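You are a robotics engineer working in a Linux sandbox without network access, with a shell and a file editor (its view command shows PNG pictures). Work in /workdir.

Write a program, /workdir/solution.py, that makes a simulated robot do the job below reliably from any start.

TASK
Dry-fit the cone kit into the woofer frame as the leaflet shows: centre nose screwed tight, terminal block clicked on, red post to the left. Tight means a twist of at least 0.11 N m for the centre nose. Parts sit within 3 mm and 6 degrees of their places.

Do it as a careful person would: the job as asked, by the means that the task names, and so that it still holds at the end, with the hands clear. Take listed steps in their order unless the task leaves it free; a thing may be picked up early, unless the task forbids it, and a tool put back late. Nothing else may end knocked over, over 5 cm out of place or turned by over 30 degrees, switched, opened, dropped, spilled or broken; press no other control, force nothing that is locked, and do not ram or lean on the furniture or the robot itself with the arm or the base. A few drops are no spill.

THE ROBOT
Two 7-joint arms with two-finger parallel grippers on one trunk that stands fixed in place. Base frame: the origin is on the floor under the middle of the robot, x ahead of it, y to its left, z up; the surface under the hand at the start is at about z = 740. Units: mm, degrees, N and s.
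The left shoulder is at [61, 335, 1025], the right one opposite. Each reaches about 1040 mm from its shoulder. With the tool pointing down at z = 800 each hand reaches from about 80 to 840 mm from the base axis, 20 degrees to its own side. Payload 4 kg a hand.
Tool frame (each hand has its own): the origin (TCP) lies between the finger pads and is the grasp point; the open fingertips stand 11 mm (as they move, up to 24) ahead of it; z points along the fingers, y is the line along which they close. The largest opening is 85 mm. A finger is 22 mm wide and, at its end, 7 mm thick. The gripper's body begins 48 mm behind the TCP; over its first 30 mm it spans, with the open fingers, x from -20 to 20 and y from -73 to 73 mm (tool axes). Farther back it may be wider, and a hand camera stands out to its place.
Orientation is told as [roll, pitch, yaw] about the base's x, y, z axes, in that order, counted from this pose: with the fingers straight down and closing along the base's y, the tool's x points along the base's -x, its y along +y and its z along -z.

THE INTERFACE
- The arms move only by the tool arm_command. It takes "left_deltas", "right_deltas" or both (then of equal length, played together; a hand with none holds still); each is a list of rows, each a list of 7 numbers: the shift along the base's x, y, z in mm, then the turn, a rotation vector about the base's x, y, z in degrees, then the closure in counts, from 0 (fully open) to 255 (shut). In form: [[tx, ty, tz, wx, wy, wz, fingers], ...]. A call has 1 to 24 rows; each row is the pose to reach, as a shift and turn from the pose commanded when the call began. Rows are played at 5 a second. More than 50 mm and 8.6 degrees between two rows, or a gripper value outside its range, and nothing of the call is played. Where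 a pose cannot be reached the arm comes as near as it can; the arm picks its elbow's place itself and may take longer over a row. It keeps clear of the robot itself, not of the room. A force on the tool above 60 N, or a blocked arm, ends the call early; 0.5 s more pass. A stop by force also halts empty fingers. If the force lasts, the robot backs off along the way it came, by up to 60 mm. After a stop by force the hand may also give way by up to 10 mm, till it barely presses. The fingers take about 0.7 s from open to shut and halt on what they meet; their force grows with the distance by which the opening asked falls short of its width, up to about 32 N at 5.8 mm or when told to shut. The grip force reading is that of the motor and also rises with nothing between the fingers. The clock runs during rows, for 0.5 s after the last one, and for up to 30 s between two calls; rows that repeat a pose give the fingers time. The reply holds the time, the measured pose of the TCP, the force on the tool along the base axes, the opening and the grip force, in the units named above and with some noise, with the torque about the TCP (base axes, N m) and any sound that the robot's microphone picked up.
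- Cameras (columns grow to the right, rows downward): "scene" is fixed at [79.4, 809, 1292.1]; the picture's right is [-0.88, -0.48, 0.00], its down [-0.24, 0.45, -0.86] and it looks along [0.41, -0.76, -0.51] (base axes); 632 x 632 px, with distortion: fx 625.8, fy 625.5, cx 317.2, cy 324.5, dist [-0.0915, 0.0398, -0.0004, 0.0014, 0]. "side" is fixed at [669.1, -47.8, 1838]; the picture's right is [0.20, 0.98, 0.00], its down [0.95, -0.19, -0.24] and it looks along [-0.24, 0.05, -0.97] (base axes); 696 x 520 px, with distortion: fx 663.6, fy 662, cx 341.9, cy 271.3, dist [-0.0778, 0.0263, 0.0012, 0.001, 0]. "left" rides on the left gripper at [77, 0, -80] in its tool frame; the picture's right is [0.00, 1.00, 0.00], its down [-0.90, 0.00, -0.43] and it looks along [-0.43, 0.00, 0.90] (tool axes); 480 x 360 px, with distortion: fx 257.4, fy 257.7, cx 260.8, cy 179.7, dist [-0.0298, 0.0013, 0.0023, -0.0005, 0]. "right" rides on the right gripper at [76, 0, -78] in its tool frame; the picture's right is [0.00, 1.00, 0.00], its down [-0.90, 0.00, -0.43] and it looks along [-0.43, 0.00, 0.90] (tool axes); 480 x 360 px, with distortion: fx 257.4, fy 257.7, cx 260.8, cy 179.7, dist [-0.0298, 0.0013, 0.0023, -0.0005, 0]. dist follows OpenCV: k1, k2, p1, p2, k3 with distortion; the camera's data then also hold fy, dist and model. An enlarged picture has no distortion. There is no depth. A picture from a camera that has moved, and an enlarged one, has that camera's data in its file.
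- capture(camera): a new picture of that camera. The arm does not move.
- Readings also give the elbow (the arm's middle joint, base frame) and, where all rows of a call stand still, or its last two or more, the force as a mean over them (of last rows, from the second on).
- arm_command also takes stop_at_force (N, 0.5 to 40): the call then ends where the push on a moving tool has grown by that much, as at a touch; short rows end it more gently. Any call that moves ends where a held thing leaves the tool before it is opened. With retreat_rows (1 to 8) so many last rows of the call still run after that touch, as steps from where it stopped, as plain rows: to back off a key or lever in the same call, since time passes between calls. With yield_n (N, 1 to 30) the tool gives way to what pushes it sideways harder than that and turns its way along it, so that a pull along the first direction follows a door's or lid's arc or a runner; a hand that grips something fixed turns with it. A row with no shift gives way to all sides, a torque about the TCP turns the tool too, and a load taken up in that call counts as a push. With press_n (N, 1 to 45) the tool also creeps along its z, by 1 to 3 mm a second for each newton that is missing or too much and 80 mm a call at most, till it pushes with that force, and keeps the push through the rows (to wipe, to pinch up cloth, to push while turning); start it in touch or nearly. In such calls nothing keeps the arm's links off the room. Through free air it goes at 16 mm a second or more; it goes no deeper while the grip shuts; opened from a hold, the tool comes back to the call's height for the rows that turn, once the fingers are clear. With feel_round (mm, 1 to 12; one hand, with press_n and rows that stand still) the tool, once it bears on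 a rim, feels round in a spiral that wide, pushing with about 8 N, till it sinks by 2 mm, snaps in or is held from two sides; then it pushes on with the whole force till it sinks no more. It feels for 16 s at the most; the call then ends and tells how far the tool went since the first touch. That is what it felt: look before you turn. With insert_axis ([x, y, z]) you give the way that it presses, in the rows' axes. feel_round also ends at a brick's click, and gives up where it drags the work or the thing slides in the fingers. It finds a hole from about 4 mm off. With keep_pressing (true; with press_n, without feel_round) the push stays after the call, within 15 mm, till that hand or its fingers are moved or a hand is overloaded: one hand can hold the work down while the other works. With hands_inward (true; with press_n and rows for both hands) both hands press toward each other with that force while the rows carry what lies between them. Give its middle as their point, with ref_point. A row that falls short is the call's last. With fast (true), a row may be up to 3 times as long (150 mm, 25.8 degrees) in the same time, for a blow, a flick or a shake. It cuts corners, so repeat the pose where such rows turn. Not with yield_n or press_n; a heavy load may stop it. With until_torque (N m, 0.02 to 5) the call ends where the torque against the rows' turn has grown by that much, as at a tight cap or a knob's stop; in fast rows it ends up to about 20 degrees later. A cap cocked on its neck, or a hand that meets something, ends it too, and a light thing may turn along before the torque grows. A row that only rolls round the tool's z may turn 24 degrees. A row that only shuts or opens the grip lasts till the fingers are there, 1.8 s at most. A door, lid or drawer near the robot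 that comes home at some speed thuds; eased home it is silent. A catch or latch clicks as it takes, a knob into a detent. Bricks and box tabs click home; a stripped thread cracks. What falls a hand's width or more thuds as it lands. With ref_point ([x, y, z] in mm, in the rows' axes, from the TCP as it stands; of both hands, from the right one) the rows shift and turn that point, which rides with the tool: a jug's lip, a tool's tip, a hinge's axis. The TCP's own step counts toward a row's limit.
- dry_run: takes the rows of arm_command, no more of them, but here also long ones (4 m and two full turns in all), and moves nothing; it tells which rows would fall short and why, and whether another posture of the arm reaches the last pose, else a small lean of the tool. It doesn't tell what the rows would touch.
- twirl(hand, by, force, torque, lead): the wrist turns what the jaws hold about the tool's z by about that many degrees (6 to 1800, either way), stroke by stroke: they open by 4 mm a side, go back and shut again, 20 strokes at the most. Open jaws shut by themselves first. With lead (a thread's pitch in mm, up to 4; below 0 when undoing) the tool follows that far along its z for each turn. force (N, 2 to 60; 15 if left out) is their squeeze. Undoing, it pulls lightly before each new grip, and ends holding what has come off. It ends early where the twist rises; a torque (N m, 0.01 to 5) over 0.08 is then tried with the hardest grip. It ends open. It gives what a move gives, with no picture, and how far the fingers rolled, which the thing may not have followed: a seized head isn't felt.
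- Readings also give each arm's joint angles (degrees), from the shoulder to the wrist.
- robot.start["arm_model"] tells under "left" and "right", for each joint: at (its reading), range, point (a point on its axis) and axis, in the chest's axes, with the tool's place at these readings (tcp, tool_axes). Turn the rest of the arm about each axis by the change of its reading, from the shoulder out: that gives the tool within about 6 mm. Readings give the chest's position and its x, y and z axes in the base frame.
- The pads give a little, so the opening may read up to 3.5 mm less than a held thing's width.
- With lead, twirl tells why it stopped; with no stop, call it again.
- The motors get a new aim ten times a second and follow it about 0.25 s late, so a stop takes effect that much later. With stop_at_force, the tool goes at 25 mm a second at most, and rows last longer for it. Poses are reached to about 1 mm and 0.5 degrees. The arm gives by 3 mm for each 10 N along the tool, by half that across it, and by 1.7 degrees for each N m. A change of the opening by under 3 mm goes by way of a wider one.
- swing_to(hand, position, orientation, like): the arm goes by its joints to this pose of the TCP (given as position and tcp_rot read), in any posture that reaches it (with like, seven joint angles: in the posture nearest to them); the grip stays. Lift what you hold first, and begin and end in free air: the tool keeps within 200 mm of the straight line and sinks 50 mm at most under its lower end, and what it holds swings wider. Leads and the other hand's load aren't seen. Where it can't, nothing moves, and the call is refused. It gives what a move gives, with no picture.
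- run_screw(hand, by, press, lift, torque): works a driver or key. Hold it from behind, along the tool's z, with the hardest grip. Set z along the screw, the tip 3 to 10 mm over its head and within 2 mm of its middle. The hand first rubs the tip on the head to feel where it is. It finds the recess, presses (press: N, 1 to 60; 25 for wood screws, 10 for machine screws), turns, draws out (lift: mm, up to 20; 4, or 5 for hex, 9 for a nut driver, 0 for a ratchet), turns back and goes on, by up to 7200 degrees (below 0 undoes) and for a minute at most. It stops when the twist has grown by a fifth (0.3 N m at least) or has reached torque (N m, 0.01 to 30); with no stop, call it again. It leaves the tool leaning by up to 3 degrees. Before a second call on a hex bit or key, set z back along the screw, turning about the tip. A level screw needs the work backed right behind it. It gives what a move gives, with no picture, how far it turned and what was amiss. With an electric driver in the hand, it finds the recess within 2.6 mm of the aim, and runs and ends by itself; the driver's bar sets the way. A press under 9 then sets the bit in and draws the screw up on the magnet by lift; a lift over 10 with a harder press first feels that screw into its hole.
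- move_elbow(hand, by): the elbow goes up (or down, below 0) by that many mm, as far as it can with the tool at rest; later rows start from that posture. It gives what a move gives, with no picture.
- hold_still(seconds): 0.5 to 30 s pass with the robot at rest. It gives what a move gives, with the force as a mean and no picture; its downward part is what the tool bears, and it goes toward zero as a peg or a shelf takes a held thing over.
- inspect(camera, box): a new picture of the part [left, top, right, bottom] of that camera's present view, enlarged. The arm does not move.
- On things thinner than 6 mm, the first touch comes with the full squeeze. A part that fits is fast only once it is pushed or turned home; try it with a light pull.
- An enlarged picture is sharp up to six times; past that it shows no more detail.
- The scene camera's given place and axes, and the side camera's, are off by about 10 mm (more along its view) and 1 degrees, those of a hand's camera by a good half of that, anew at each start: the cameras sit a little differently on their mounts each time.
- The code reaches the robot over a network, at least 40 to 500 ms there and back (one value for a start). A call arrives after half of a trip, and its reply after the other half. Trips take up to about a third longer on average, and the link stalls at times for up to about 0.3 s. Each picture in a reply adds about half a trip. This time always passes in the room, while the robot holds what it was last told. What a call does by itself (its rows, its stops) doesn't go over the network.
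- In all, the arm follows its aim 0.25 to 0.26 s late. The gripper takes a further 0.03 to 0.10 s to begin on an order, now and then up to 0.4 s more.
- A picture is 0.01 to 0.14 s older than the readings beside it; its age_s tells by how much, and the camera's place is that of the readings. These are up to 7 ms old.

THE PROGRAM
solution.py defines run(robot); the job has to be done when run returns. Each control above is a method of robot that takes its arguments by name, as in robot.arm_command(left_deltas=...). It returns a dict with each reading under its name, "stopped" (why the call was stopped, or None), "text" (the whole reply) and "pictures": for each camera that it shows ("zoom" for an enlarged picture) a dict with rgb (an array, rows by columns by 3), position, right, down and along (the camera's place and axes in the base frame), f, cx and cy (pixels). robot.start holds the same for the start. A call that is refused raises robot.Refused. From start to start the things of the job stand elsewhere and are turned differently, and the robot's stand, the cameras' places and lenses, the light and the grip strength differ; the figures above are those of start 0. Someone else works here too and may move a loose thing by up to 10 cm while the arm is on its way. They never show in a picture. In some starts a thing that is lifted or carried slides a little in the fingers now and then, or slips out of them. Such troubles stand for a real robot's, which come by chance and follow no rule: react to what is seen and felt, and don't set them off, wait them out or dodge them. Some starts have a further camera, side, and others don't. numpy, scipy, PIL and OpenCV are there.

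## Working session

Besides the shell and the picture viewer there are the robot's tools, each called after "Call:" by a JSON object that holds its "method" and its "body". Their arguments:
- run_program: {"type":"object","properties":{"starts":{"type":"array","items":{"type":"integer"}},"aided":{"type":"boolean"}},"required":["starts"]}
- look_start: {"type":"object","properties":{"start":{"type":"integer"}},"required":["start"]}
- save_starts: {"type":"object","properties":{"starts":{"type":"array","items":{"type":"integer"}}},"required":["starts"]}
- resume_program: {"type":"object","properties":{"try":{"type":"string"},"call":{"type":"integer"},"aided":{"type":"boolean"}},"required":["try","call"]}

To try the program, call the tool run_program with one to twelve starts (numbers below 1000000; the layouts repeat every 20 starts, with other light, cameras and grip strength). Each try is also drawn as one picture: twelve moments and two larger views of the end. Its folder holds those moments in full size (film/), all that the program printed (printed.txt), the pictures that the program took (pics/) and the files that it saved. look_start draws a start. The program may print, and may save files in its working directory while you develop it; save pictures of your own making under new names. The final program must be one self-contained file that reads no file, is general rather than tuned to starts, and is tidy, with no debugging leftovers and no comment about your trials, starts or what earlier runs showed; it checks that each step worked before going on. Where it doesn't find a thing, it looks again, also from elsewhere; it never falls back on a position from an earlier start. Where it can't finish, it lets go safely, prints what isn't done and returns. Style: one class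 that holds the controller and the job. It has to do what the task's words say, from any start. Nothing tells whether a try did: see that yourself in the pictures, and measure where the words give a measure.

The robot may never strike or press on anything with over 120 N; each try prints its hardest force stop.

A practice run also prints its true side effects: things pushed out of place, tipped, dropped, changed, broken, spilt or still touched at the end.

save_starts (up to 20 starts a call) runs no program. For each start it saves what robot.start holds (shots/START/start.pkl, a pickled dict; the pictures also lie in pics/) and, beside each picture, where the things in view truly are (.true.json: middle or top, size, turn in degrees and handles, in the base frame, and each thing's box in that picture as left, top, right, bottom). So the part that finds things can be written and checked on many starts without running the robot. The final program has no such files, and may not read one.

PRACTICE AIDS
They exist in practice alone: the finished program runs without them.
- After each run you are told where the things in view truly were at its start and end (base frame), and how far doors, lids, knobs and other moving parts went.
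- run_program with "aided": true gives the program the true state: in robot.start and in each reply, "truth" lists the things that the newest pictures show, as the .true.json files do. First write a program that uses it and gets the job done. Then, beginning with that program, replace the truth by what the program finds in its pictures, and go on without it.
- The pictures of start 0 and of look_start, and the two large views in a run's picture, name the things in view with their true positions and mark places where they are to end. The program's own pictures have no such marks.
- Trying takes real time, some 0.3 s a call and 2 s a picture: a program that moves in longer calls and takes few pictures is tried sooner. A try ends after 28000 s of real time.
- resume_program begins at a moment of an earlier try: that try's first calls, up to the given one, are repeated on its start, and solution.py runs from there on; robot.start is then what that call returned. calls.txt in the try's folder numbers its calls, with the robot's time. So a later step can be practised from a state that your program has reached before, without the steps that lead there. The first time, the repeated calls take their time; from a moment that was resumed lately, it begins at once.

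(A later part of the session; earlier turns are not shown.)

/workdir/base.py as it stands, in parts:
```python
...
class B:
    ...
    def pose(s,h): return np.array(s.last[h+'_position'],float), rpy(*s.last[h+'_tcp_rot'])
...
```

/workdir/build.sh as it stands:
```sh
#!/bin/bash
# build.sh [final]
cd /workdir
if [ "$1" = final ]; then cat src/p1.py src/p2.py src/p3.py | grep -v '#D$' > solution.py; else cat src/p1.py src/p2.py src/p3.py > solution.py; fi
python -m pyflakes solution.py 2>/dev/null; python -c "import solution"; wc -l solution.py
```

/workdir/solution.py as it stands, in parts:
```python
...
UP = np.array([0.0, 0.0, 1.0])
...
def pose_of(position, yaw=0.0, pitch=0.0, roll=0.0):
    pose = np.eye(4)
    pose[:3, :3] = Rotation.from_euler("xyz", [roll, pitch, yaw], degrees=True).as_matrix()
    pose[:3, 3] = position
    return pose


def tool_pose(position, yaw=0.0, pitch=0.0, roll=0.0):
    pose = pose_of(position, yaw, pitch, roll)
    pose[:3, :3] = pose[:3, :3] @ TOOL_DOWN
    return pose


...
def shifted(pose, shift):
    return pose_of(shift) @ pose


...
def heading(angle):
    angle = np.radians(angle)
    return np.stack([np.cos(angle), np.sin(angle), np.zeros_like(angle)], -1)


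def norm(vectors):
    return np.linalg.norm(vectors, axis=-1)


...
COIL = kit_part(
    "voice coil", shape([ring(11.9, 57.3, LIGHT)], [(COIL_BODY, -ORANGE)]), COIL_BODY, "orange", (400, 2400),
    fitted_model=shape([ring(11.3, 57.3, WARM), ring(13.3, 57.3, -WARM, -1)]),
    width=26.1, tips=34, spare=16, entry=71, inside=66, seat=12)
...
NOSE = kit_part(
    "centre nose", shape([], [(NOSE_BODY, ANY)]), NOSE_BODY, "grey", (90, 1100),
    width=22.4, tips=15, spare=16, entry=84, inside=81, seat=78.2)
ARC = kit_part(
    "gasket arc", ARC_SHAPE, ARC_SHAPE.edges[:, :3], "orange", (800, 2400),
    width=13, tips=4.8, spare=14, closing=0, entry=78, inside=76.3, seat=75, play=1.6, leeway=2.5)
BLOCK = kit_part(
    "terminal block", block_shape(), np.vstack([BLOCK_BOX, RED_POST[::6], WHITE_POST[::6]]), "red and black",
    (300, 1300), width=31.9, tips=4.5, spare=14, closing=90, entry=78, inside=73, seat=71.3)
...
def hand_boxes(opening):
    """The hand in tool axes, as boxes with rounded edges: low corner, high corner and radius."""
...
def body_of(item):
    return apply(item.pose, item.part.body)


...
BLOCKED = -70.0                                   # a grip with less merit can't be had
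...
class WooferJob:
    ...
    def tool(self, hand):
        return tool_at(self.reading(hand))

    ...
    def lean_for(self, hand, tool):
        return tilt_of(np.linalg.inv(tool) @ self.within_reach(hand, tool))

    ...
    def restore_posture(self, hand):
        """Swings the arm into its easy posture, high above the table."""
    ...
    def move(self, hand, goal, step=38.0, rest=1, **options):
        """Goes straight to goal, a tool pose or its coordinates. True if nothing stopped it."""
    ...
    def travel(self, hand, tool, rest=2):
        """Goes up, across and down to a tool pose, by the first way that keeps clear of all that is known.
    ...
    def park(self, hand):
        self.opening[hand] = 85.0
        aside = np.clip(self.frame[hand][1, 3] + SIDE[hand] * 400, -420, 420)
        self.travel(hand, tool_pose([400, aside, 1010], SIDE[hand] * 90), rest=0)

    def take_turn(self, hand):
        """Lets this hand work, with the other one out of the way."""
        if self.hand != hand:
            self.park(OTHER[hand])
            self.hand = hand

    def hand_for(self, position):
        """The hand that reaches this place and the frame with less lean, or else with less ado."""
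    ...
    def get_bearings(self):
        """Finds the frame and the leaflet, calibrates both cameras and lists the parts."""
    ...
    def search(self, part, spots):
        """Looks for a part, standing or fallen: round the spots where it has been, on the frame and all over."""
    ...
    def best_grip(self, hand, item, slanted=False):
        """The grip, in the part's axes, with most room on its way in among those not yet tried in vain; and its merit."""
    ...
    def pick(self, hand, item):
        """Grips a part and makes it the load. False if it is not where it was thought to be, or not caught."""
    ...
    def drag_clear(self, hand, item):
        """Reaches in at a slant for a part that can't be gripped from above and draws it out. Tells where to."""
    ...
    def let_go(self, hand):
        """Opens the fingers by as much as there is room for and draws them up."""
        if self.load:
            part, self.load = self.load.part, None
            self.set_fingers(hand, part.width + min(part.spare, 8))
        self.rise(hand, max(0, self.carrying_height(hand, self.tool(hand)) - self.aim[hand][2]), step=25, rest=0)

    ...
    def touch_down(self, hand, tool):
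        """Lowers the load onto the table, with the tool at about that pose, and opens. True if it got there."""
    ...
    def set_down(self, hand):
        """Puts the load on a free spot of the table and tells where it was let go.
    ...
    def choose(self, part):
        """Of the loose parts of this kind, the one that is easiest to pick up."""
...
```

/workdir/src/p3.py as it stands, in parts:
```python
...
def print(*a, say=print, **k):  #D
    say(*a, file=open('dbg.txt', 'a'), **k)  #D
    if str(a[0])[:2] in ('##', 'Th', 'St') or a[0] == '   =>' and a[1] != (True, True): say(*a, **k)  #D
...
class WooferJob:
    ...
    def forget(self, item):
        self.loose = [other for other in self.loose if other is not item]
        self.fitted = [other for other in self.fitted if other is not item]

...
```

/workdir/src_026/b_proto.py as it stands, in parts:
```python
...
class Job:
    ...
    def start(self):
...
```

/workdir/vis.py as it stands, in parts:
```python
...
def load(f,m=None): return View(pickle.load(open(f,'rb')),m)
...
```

```bash
cd /workdir && grep -H "left the tool\|MISSED\|MOVED" runs/*/printed.txt | cut -c1-230 | tail -50
```

```text
runs/020_start12/printed.txt:   => MISSED 1900.5 [('termin', 205, 14, 54, 31, 90)] [-586.  153.]
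runs/020_start12/printed.txt:   => MISSED 1991.8 [('termin', 205, 14, 54, 31, 90)] [-586.  155.]
runs/020_start12/printed.txt:   => MISSED 2086.0 [('termin', 205, 14, 54, 31, 90)] [-586.  155.]
runs/020_start7/printed.txt:   => MISSED 1000.2 [('voice ', 383, -13, 753, -4, 90)] [-578.  176.]
runs/020_start7/printed.txt:   => MISSED 1034.1 [('voice ', 383, -13, 753, -4, 90)] [-578.  176.]
runs/020_start7/printed.txt:   => MISSED 1053.7 [('voice ', 383, -13, 753, -4, 90)] [-578.  176.]
runs/020_start7/printed.txt:   => MISSED 1078.7 [('voice ', 383, -13, 753, -4, 90)] [-578.  176.]
runs/020_start7/printed.txt:   => MISSED 1098.2 [('voice ', 383, -13, 753, -4, 90)] [-578.  176.]
runs/020_start7/printed.txt:   => MISSED 1124.1 [('voice ', 383, -13, 753, -4, 90)] [-578.  176.]
runs/020_start7/printed.txt:   => MISSED 1143.2 [('voice ', 383, -13, 753, -4, 90)] [-578.  176.]
runs/020_start7/printed.txt:   => MISSED 1179.1 [('voice ', 383, -13, 753, -4, 90)] [-578.  176.]
runs/020_start7/printed.txt:   => MISSED 1193.5 [('voice ', 383, -13, 753, -4, 90)] [-578.  176.]
runs/020_start7/printed.txt:   => MISSED 1216.4 [('voice ', 383, -13, 753, -4, 90)] [-578.  176.]
runs/021_start12/printed.txt:   squeeze 3.0 22.7 7.4   STOP right 344.8 [ 512.1 -261.9  885.3 -105.2   -0.1   -0.1] 19.4 stopped in row 5 (right hand): the held thing left the tool; the commanded pose is now the measured one None
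runs/021_start12/printed.txt:   STOP right 345.5 [ 512.6 -263.3  885.5 -105.2   -0.4   -0.1] 19.4 stopped in row 1 (right hand): the held thing left the tool; the commanded pose is now the measured one None
runs/022_start40/printed.txt:   squeeze 3.0 32.0 10.2   STOP right 636.2 [ 512.8 -132.3  903.7 -164.3    0.1   -0.2] 28.9 stopped in row 9 (right hand): the held thing left the tool; the commanded pose is now the measured one thud
runs/022_start40/printed.txt:   => MISSED 638.5 [] [-372.  147.]
runs/022_start40/printed.txt:   => MOVED 723.4 [] [-372.  147.]
runs/022_start40/printed.txt:   => MOVED 802.4 [] [-443.  147.]
runs/022_start42/printed.txt:   => MISSED 229.4 [] [-420.  139.]
runs/022_start42/printed.txt:   => MISSED 263.6 [] [-420.  139.]
runs/022_start42/printed.txt:   => MISSED 528.8 [] [-420.  139.]
runs/022_start42/printed.txt:   => MISSED 596.5 [] [-420.  139.]
runs/022_start42/printed.txt:   => MISSED 674.8 [] [-420.  139.]
runs/022_start42/printed.txt:   => MISSED 752.0 [] [-420.  139.]
runs/022_start42/printed.txt:   => MISSED 766.4 [] [-420.  139.]
runs/022_start42/printed.txt:   => MISSED 776.9 [] [-420.  139.]
runs/022_start42/printed.txt:   => MISSED 878.3 [] [-420.  139.]
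runs/022_start44/printed.txt:   STOP right 272.0 [311.9 151.6 884.4 -90.2  -0.1   0. ] 20.0 stopped in row 1 (right hand): the held thing left the tool; the commanded pose is now the measured one None
runs/022_start44/printed.txt:   => MOVED 276.8 [] [-380.  150.]
runs/022_start44/printed.txt:   => MOVED 358.5 [] [-380.  150.]
runs/022_start44/printed.txt:   squeeze 3.0 22.8 11.1   STOP left 374.0 [387.  225.8 885.3  30.1   0.    0.2] 18.6 stopped in row 5 (left hand): the held thing left the tool; the commanded pose is now the measured one None
runs/022_start44/printed.txt:   => MISSED 376.0 [] [-380.  150.]
runs/022_start44/printed.txt:   => MOVED 448.3 [] [-380.  150.]
runs/022_start45/printed.txt:   STOP left 221.0 [430.1  10.4 842.6  90.9   0.   -0.2] 24.5 stopped in row 6 (left hand): the held thing left the tool; the commanded pose is now the measured one None
runs/022_start45/printed.txt:   => MOVED 727.5 [] [-362.  142.]
runs/022_start46/printed.txt:   => MISSED 313.8 [] [-452.  150.]
runs/026_start42/printed.txt:   => MISSED 625.1 [] [-420.  140.]
runs/026_start48/printed.txt:   => MISSED 139.6 [] [-334.  151.]
runs/026_start55/printed.txt:   squeeze 3.0 32.0 14.1   STOP right 631.5 [ 416.9 -120.   903.3 -164.9   -0.1   -0.1] 28.5 stopped in row 14 (right hand): the held thing left the tool; the commanded pose is now the measured one thu
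runs/026_start55/printed.txt:   => MISSED 633.4 [] [-525.  142.]
runs/026_start55/printed.txt:   => MISSED 674.4 [] [-525.  142.]
runs/026_start55/printed.txt:   => MISSED 722.5 [] [-545.  142.]
runs/026_start55/printed.txt:   => MISSED 745.2 [] [-545.  142.]
runs/026_start55/printed.txt:   => MISSED 762.0 [] [-545.  142.]
runs/026_start55/printed.txt:   => MISSED 812.4 [] [-545.  142.]
runs/026_start55/printed.txt:   => MISSED 860.3 [] [-555.  142.]
runs/026_start55/printed.txt:   => MISSED 883.4 [] [-555.  142.]
runs/026_start55/printed.txt:   => MISSED 899.5 [] [-555.  142.]
runs/026_start55/printed.txt:   => MISSED 947.9 [] [-555.  142.]
```

```bash
cd /workdir && cat > src/x_tuck.py <<'E'


class TuckTest(WooferJob):
    def tell(self, name, tag):
        r = self.robot.capture(camera='side' if 'side' in self.robot.start['pictures'] else 'scene')
        f = self.frame[self.hand][:2, 3]
        print('##', tag, self.state['t'], [(t['name'][:6], *map(int, t['centre'][:2] - f), int(t['centre'][2]), int(t['yaw']), t['tilt']) for t in r.get('truth', []) if t['name'] == name and (name != ARC.name or norm(t['centre'][:2] - f) < 190)], np.round(self.ext - np.array([f[1], 0])))

    def tuck(self, part, rng):
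        self.search(part, [])
        item = self.choose(part)
        hand = self.hand_for(item.pose[:3, 3])
        self.take_turn(hand)
        ok = self.pick(hand, item)
        self.forget(item)
        if not ok:
            self.let_go(hand)
            return item.pose[:3, 3]
        grip, f = np.linalg.inv(self.load.pose), self.frame[hand][:3, 3]
        obstacles = self.obstacles(hand)
        loose = np.vstack([body_of(i) for i in self.loose])
        for _ in range(3000):
            az, yaw = rng.uniform(0, 360), rng.uniform(0, 360)
            spot = pose_of(f + rng.uniform(130, 170) * heading(az), yaw)
            r = rng.uniform(60, 100) + (part.radius - 15) * 0.6
            pushes = [tool_pose(f + d * heading(az) + 8 * UP, az + flip, p) @ pose_of([0, 0, -24]) for flip, p in ((0, 45), (180, -45)) for d in (r + 15, norm(spot[:3, 3] - f) + part.radius + 12)]
            good = [k for k in (0, 2) if min(self.merit(hand, t, hand_boxes(0), obstacles) - 10 * self.lean_for(hand, t) for t in pushes[k:k + 2]) > 0]
            if good and self.merit(hand, spot @ grip, hand_boxes(part.width + part.spare), obstacles) > 5 and min(norm((loose - (f + d * heading(az)))[:, :2]).min() for d in (100, 150)) > part.radius + 5:
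                break
        else:
            print('## no spot')
            return self.set_down(hand)
        self.travel(hand, shifted(spot @ grip, 15 * UP), rest=0) and self.touch_down(hand, spot @ grip)
        self.let_go(hand)
        inner, outer = pushes[good[0]:good[0] + 2]
        self.opening[hand] = 8
        self.travel(hand, shifted(outer, 70 * UP), rest=0)
        self.move(hand, outer, step=8, stop_at_force=5)
        self.move(hand, inner, step=5, stop_at_force=5)
        self.move(hand, self.tool(hand) @ pose_of([0, 0, -110]), step=15, rest=0)
        self.restore_posture(hand)
        return f + r * heading(az)

    def recover(self, part, spots):
        for _ in range(6):
            self.search(part, spots)
            items = [i for i in self.loose if i.part.name == part.name]
            item = min(items, key=lambda i: norm(i.pose[:3, 3] - spots[-1]), default=None) or self.choose(part)
            hand = self.hand_for(item.pose[:3, 3])
            self.take_turn(hand)
            merit = self.best_grip(hand, item)[1]
            print('## seen', hand, (item.pose[:2, 3] - self.frame[hand][:2, 3]).round(), item.part is part, round(merit))
            if merit < BLOCKED:
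                spots = [self.drag_clear(hand, item)]
                self.forget(item)
                self.tell(part.name, 'dragged')
                continue
            picked, spots = self.pick(hand, item), [item.pose[:3, 3]]
            self.forget(item)
            if picked:
                spots = [self.set_down(hand), *spots]
                if item.part is part:
                    return self.search(part, spots)
            else:
                self.let_go(hand)
            self.tell(part.name, 'turned' if picked else 'missed')

    def run(self):
        rng = np.random.default_rng(SEED + int(abs(self.robot.start['left_position'][0] * 10 + self.robot.start['right_position'][1] * 7)))
        self.get_bearings()
        for part in PLAN:
            try:
                spot = self.tuck(part, rng)
                self.tell(part.name, 'tucked')
                self.recover(part, [spot])
                self.tell(part.name, 'END')
            except RuntimeError as e:
                print('## FAILED', e)
        self.let_go(self.hand)
        self.park(self.hand)


PLAN, SEED = [BLOCK, NOSE, ARC, COIL, BLOCK], 0


def run(robot):
    TuckTest(robot).run()
E
./build.sh && cat src/x_tuck.py >> solution.py && python -c "import solution"
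```

```text
1527 solution.py
```

Call:
{"method": "run_program", "body": {"starts": [15,14,17,18], "aided": true}}

```text
start 15: the program ran to its end; ended at 825 s after 352 calls; force stops 0; side effects: none; picture: runs/027_start15/film.png
truly, at the start (base frame, mm): voice coil middle [443.0, 104.0, 769.0], turned -135.0 degrees; spider ring middle [567.0, 83.0, 746.0], turned 145.0 degrees; woofer cone middle [493.0, 252.0, 755.0], turned 92.0 degrees; treble cone middle [614.0, -211.0, 750.0], turned -178.0 degrees; gasket arc middle [303.0, -224.0, 745.0], turned -58.0 degrees; gasket arc middle [373.0, -415.0, 745.0], turned -75.0 degrees; gasket arc middle [429.0, -288.0, 745.0], turned -167.0 degrees; gasket arc middle [578.0, -358.0, 745.0], turned -176.0 degrees; centre nose middle [423.0, -220.0, 760.0], turned 178.0 degrees; terminal block middle [597.0, -305.0, 750.0], turned 12.0 degrees; woofer frame middle [466.0, -90.0, 782.0], turned -90.0 degrees; leaflet middle [761.0, -140.0, 873.0], turned -91.0 degrees
truly, at the end (base frame, mm): voice coil middle [391.0, 126.0, 769.0], turned -130.0 degrees; spider ring middle [567.0, 83.0, 746.0], turned 145.0 degrees; woofer cone middle [493.0, 252.0, 755.0], turned 92.0 degrees; treble cone middle [614.0, -211.0, 750.0], turned -178.0 degrees; gasket arc middle [303.0, -224.0, 745.0], turned -58.0 degrees; gasket arc middle [398.0, -210.0, 745.0], turned 143.0 degrees; gasket arc middle [429.0, -288.0, 745.0], turned -167.0 degrees; gasket arc middle [578.0, -358.0, 745.0], turned -176.0 degrees; centre nose middle [366.0, 27.0, 760.0], turned -34.0 degrees; terminal block middle [504.0, -149.0, 750.0], turned -141.0 degrees; bezel ring middle [360.0, 470.0, 755.0], turned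 -90.0 degrees; round grille middle [460.0, 470.0, 744.0], turned -90.0 degrees; torn driver middle [560.0, 470.0, 754.0], turned -90.0 degrees; woofer frame middle [466.0, -90.0, 782.0], turned -90.0 degrees
## tucked 161.8 [('termin', 27, -66, 750, -158, 0)] [-487.  155.]
## FAILED the terminal block was not found
## tucked 316.6 [('centre', -18, -150, 752, -117, 90)] [-487.  155.]
## seen right [ -25. -147.] False 10
## turned 387.8 [('centre', -87, 114, 760, -35, 0)] [-487.  155.]
## seen right [-89. 117.] True 20
## END 420.2 [('centre', -113, 115, 760, -34, 0)] [-487.  155.]
## tucked 485.5 [('gasket', 63, -104, 745, 127, 0)] [-528.  155.]
## seen right [  56. -108.] True 20
## END 536.1 [('gasket', -81, -120, 745, 143, 0)] [-527.  155.]
## tucked 596.1 [('voice ', -137, 57, 769, -161, 0)] [-526.  155.]
## seen left [-138.   56.] True 20
## END 629.2 [('voice ', -88, 216, 769, -130, 0)] [-526.  155.]
## tucked 697.1 [('termin', 24, -58, 750, -141, 0)] [-526.  155.]
## FAILED the terminal block was not found

start 14: the program ran to its end; ended at 802 s after 311 calls; force stops 0; side effects: none; picture: runs/027_start14/film.png
truly, at the start (base frame, mm): voice coil middle [655.0, 150.0, 769.0], turned 162.0 degrees; spider ring middle [487.0, 264.0, 746.0], turned -12.0 degrees; woofer cone middle [686.0, 359.0, 755.0], turned 19.0 degrees; treble cone middle [674.0, -115.0, 750.0], turned 71.0 degrees; gasket arc middle [541.0, -100.0, 745.0], turned 86.0 degrees; gasket arc middle [566.0, -268.0, 745.0], turned 85.0 degrees; gasket arc middle [560.0, -354.0, 745.0], turned 176.0 degrees; gasket arc middle [407.0, -115.0, 745.0], turned 104.0 degrees; centre nose middle [467.0, -100.0, 760.0], turned 19.0 degrees; terminal block middle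 [673.0, -365.0, 750.0], turned -19.0 degrees; woofer frame middle [516.0, 60.0, 782.0], turned -90.0 degrees; leaflet middle [831.0, 36.0, 873.0], turned -89.0 degrees
truly, at the end (base frame, mm): voice coil middle [611.0, 209.0, 769.0], turned -57.0 degrees; spider ring middle [487.0, 264.0, 746.0], turned -12.0 degrees; woofer cone middle [686.0, 359.0, 755.0], turned 19.0 degrees; treble cone middle [674.0, -115.0, 750.0], turned 71.0 degrees; gasket arc middle [541.0, -100.0, 745.0], turned 86.0 degrees; gasket arc middle [566.0, -268.0, 745.0], turned 85.0 degrees; gasket arc middle [406.0, 47.0, 754.0], turned 163.0 degrees; gasket arc middle [472.0, -132.0, 745.0], turned 90.0 degrees; centre nose middle [462.0, -59.0, 760.0], turned -26.0 degrees; terminal block middle [514.0, 185.0, 750.0], turned -1.0 degrees; bezel ring middle [410.0, 620.0, 755.0], turned -90.0 degrees; round grille middle [510.0, 620.0, 744.0], turned -90.0 degrees; torn driver middle [610.0, 620.0, 754.0], turned -90.0 degrees
## tucked 166.3 [('termin', -113, -2, 750, -90, 0)] [-442.  162.]
## seen right [-114.   -3.] True -15
## END 210.7 [('termin', -40, -264, 750, -120, 0)] [-442.  162.]
## tucked 275.5 [('centre', -127, 94, 760, -25, 0)] [-442.  162.]
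## seen left [-129.   94.] True 20
## END 314.6 [('centre', -68, -120, 760, -26, 0)] [-444.  162.]
## tucked 382.5 [('gasket', 11, -159, 745, 86, 0), ('gasket', -123, -12, 754, 163, 90)] [-442.  176.]
## seen right [-132. -179.] True 20
## END 551.8 [('gasket', 10, -159, 745, 86, 0), ('gasket', -124, -12, 754, 163, 90)] [-442.  176.]
## tucked 623.4 [('voice ', -123, -53, 769, -56, 0)] [-444.  176.]
## seen left [-122.  -53.] True 19
## END 661.4 [('voice ', 79, 147, 769, -57, 0)] [-444.  176.]
## tucked 738.5 [('termin', -141, 91, 750, -96, 0)] [-442.  176.]
## seen left [-142.   91.] True 20
## END 785.5 [('termin', -17, 123, 750, -1, 0)] [-444.  176.]

start 17: the program ran to its end; ended at 670 s after 286 calls; force stops 0; side effects: none; picture: runs/027_start17/film.png
truly, at the start (base frame, mm): voice coil middle [289.0, -109.0, 769.0], turned -52.0 degrees; spider ring middle [388.0, 221.0, 746.0], turned 55.0 degrees; woofer cone middle [565.0, 161.0, 755.0], turned -45.0 degrees; treble cone middle [638.0, -78.0, 750.0], turned -25.0 degrees; gasket arc middle [356.0, -437.0, 745.0], turned 142.0 degrees; gasket arc middle [412.0, -176.0, 745.0], turned -9.0 degrees; gasket arc middle [304.0, -203.0, 745.0], turned -83.0 degrees; gasket arc middle [643.0, -483.0, 745.0], turned -41.0 degrees; centre nose middle [596.0, -168.0, 760.0], turned -41.0 degrees; terminal block middle [576.0, -318.0, 750.0], turned -135.0 degrees; woofer frame middle [467.0, -40.0, 782.0], turned -90.0 degrees
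truly, at the end (base frame, mm): voice coil middle [558.0, -179.0, 769.0], turned 100.0 degrees; spider ring middle [388.0, 221.0, 746.0], turned 55.0 degrees; woofer cone middle [565.0, 161.0, 755.0], turned -45.0 degrees; treble cone middle [638.0, -78.0, 750.0], turned -25.0 degrees; gasket arc middle [356.0, -437.0, 745.0], turned 142.0 degrees; gasket arc middle [412.0, -176.0, 745.0], turned -9.0 degrees; gasket arc middle [304.0, -203.0, 745.0], turned -83.0 degrees; gasket arc middle [582.0, -271.0, 745.0], turned 178.0 degrees; centre nose middle [393.0, -302.0, 760.0], turned -122.0 degrees; terminal block middle [345.0, 91.0, 750.0], turned -150.0 degrees; bezel ring middle [360.0, 520.0, 755.0], turned -90.0 degrees; round grille middle [460.0, 520.0, 744.0], turned -90.0 degrees; torn driver middle [560.0, 520.0, 754.0], turned -90.0 degrees; driver middle [440.0, 620.0, 754.0], turned -90.0 degrees
## tucked 158.3 [('termin', -115, 98, 750, 41, 0)] [-368.  159.]
## seen right [-115.   98.] True 18
## END 218.8 [('termin', -134, 128, 750, 30, 0)] [-368.  159.]
## tucked 282.3 [('centre', -155, 2, 760, -122, 0)] [-368.  159.]
## seen right [-154.    2.] True 20
## END 315.6 [('centre', -88, -261, 760, -122, 0)] [-368.  159.]
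## tucked 376.8 [('gasket', -69, -135, 745, -9, 0), ('gasket', -127, 31, 745, -151, 0)] [-436.  167.]
## seen right [-122.   24.] True 10
## END 409.8 [('gasket', -69, -135, 745, -9, 0)] [-436.  167.]
## tucked 473.4 [('voice ', 59, -58, 769, 100, 0)] [-436.  167.]
## seen right [ 60. -59.] True -112
## dragged 523.1 [('voice ', 108, -107, 769, 99, 0)] [-437.  167.]
## seen right [ 110. -108.] True 20
## END 555.5 [('voice ', 76, -138, 769, 100, 0)] [-437.  167.]
## tucked 618.6 [('termin', -60, 88, 750, -139, 0)] [-437.  167.]
## seen right [-59.  88.] True 6
## END 659.9 [('termin', -136, 131, 750, -150, 0)] [-437.  167.]

start 18: the program ran to its end; ended at 766 s after 314 calls; force stops 0; side effects: none; picture: runs/027_start18/film.png
truly, at the start (base frame, mm): voice coil middle [306.0, 310.0, 769.0], turned 5.0 degrees; spider ring middle [322.0, 227.0, 746.0], turned -98.0 degrees; woofer cone middle [506.0, 435.0, 755.0], turned 16.0 degrees; treble cone middle [534.0, -141.0, 750.0], turned 149.0 degrees; gasket arc middle [318.0, -6.0, 745.0], turned 110.0 degrees; gasket arc middle [311.0, -194.0, 745.0], turned -134.0 degrees; gasket arc middle [430.0, -145.0, 745.0], turned 101.0 degrees; gasket arc middle [376.0, -338.0, 745.0], turned -5.0 degrees; centre nose middle [569.0, -231.0, 760.0], turned -94.0 degrees; terminal block middle [521.0, -328.0, 750.0], turned 134.0 degrees; woofer frame middle [466.0, 60.0, 782.0], turned -90.0 degrees; leaflet middle [730.0, 49.0, 873.0], turned -97.0 degrees; torn driver middle [560.0, 620.0, 754.0], turned -90.0 degrees; round grille middle [460.0, 620.0, 744.0], turned -90.0 degrees; bezel ring middle [360.0, 620.0, 755.0], turned -90.0 degrees
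truly, at the end (base frame, mm): voice coil middle [459.0, 260.0, 769.0], turned -27.0 degrees; spider ring middle [322.0, 227.0, 746.0], turned -98.0 degrees; woofer cone middle [506.0, 435.0, 755.0], turned 16.0 degrees; treble cone middle [534.0, -141.0, 750.0], turned 149.0 degrees; gasket arc middle [348.0, -64.0, 745.0], turned 58.0 degrees; gasket arc middle [311.0, -194.0, 745.0], turned -134.0 degrees; gasket arc middle [430.0, -145.0, 745.0], turned 101.0 degrees; gasket arc middle [376.0, -338.0, 745.0], turned -5.0 degrees; centre nose middle [531.0, -281.0, 760.0], turned 124.0 degrees; terminal block middle [414.0, 78.0, 750.0], turned 75.0 degrees; bezel ring middle [360.0, 620.0, 755.0], turned -90.0 degrees; round grille middle [460.0, 620.0, 744.0], turned -90.0 degrees; torn driver middle [560.0, 620.0, 754.0], turned -90.0 degrees; driver middle [440.0, 720.0, 754.0], turned -90.0 degrees; woofer frame middle [466.0, 60.0, 782.0], turned -90.0 degrees
## tucked 151.7 [('termin', -16, -143, 750, -103, 0)] [-539.  166.]
## seen right [ -17. -142.] True 9
## END 187.6 [('termin', -67, -317, 750, -120, 0)] [-539.  166.]
## tucked 245.3 [('centre', -1, -106, 760, 123, 0)] [-539.  166.]
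## seen right [  -2. -105.] True 5
## END 291.0 [('centre', 51, -342, 760, 124, 0)] [-539.  166.]
## tucked 357.6 [('gasket', -141, -17, 745, 68, 0)] [-539.  174.]
## seen right [-150.  -13.] True -6
## END 396.4 [('gasket', -131, -125, 745, 58, 0)] [-539.  174.]
## tucked 465.9 [('voice ', -29, 68, 769, -31, 0)] [-537.  174.]
## seen left [-31.  68.] True -112
## dragged 519.2 [('voice ', -67, 128, 769, -27, 0)] [-537.  174.]
## seen left [-68. 128.] True 20
## END 550.5 [('voice ', -20, 200, 769, -27, 0)] [-537.  174.]
## tucked 616.1 [('termin', -66, 16, 750, 75, 0)] [-539.  174.]
## FAILED the terminal block was not found
```

```bash
cd /workdir && ./build.sh
```

```text
1527 solution.py
```

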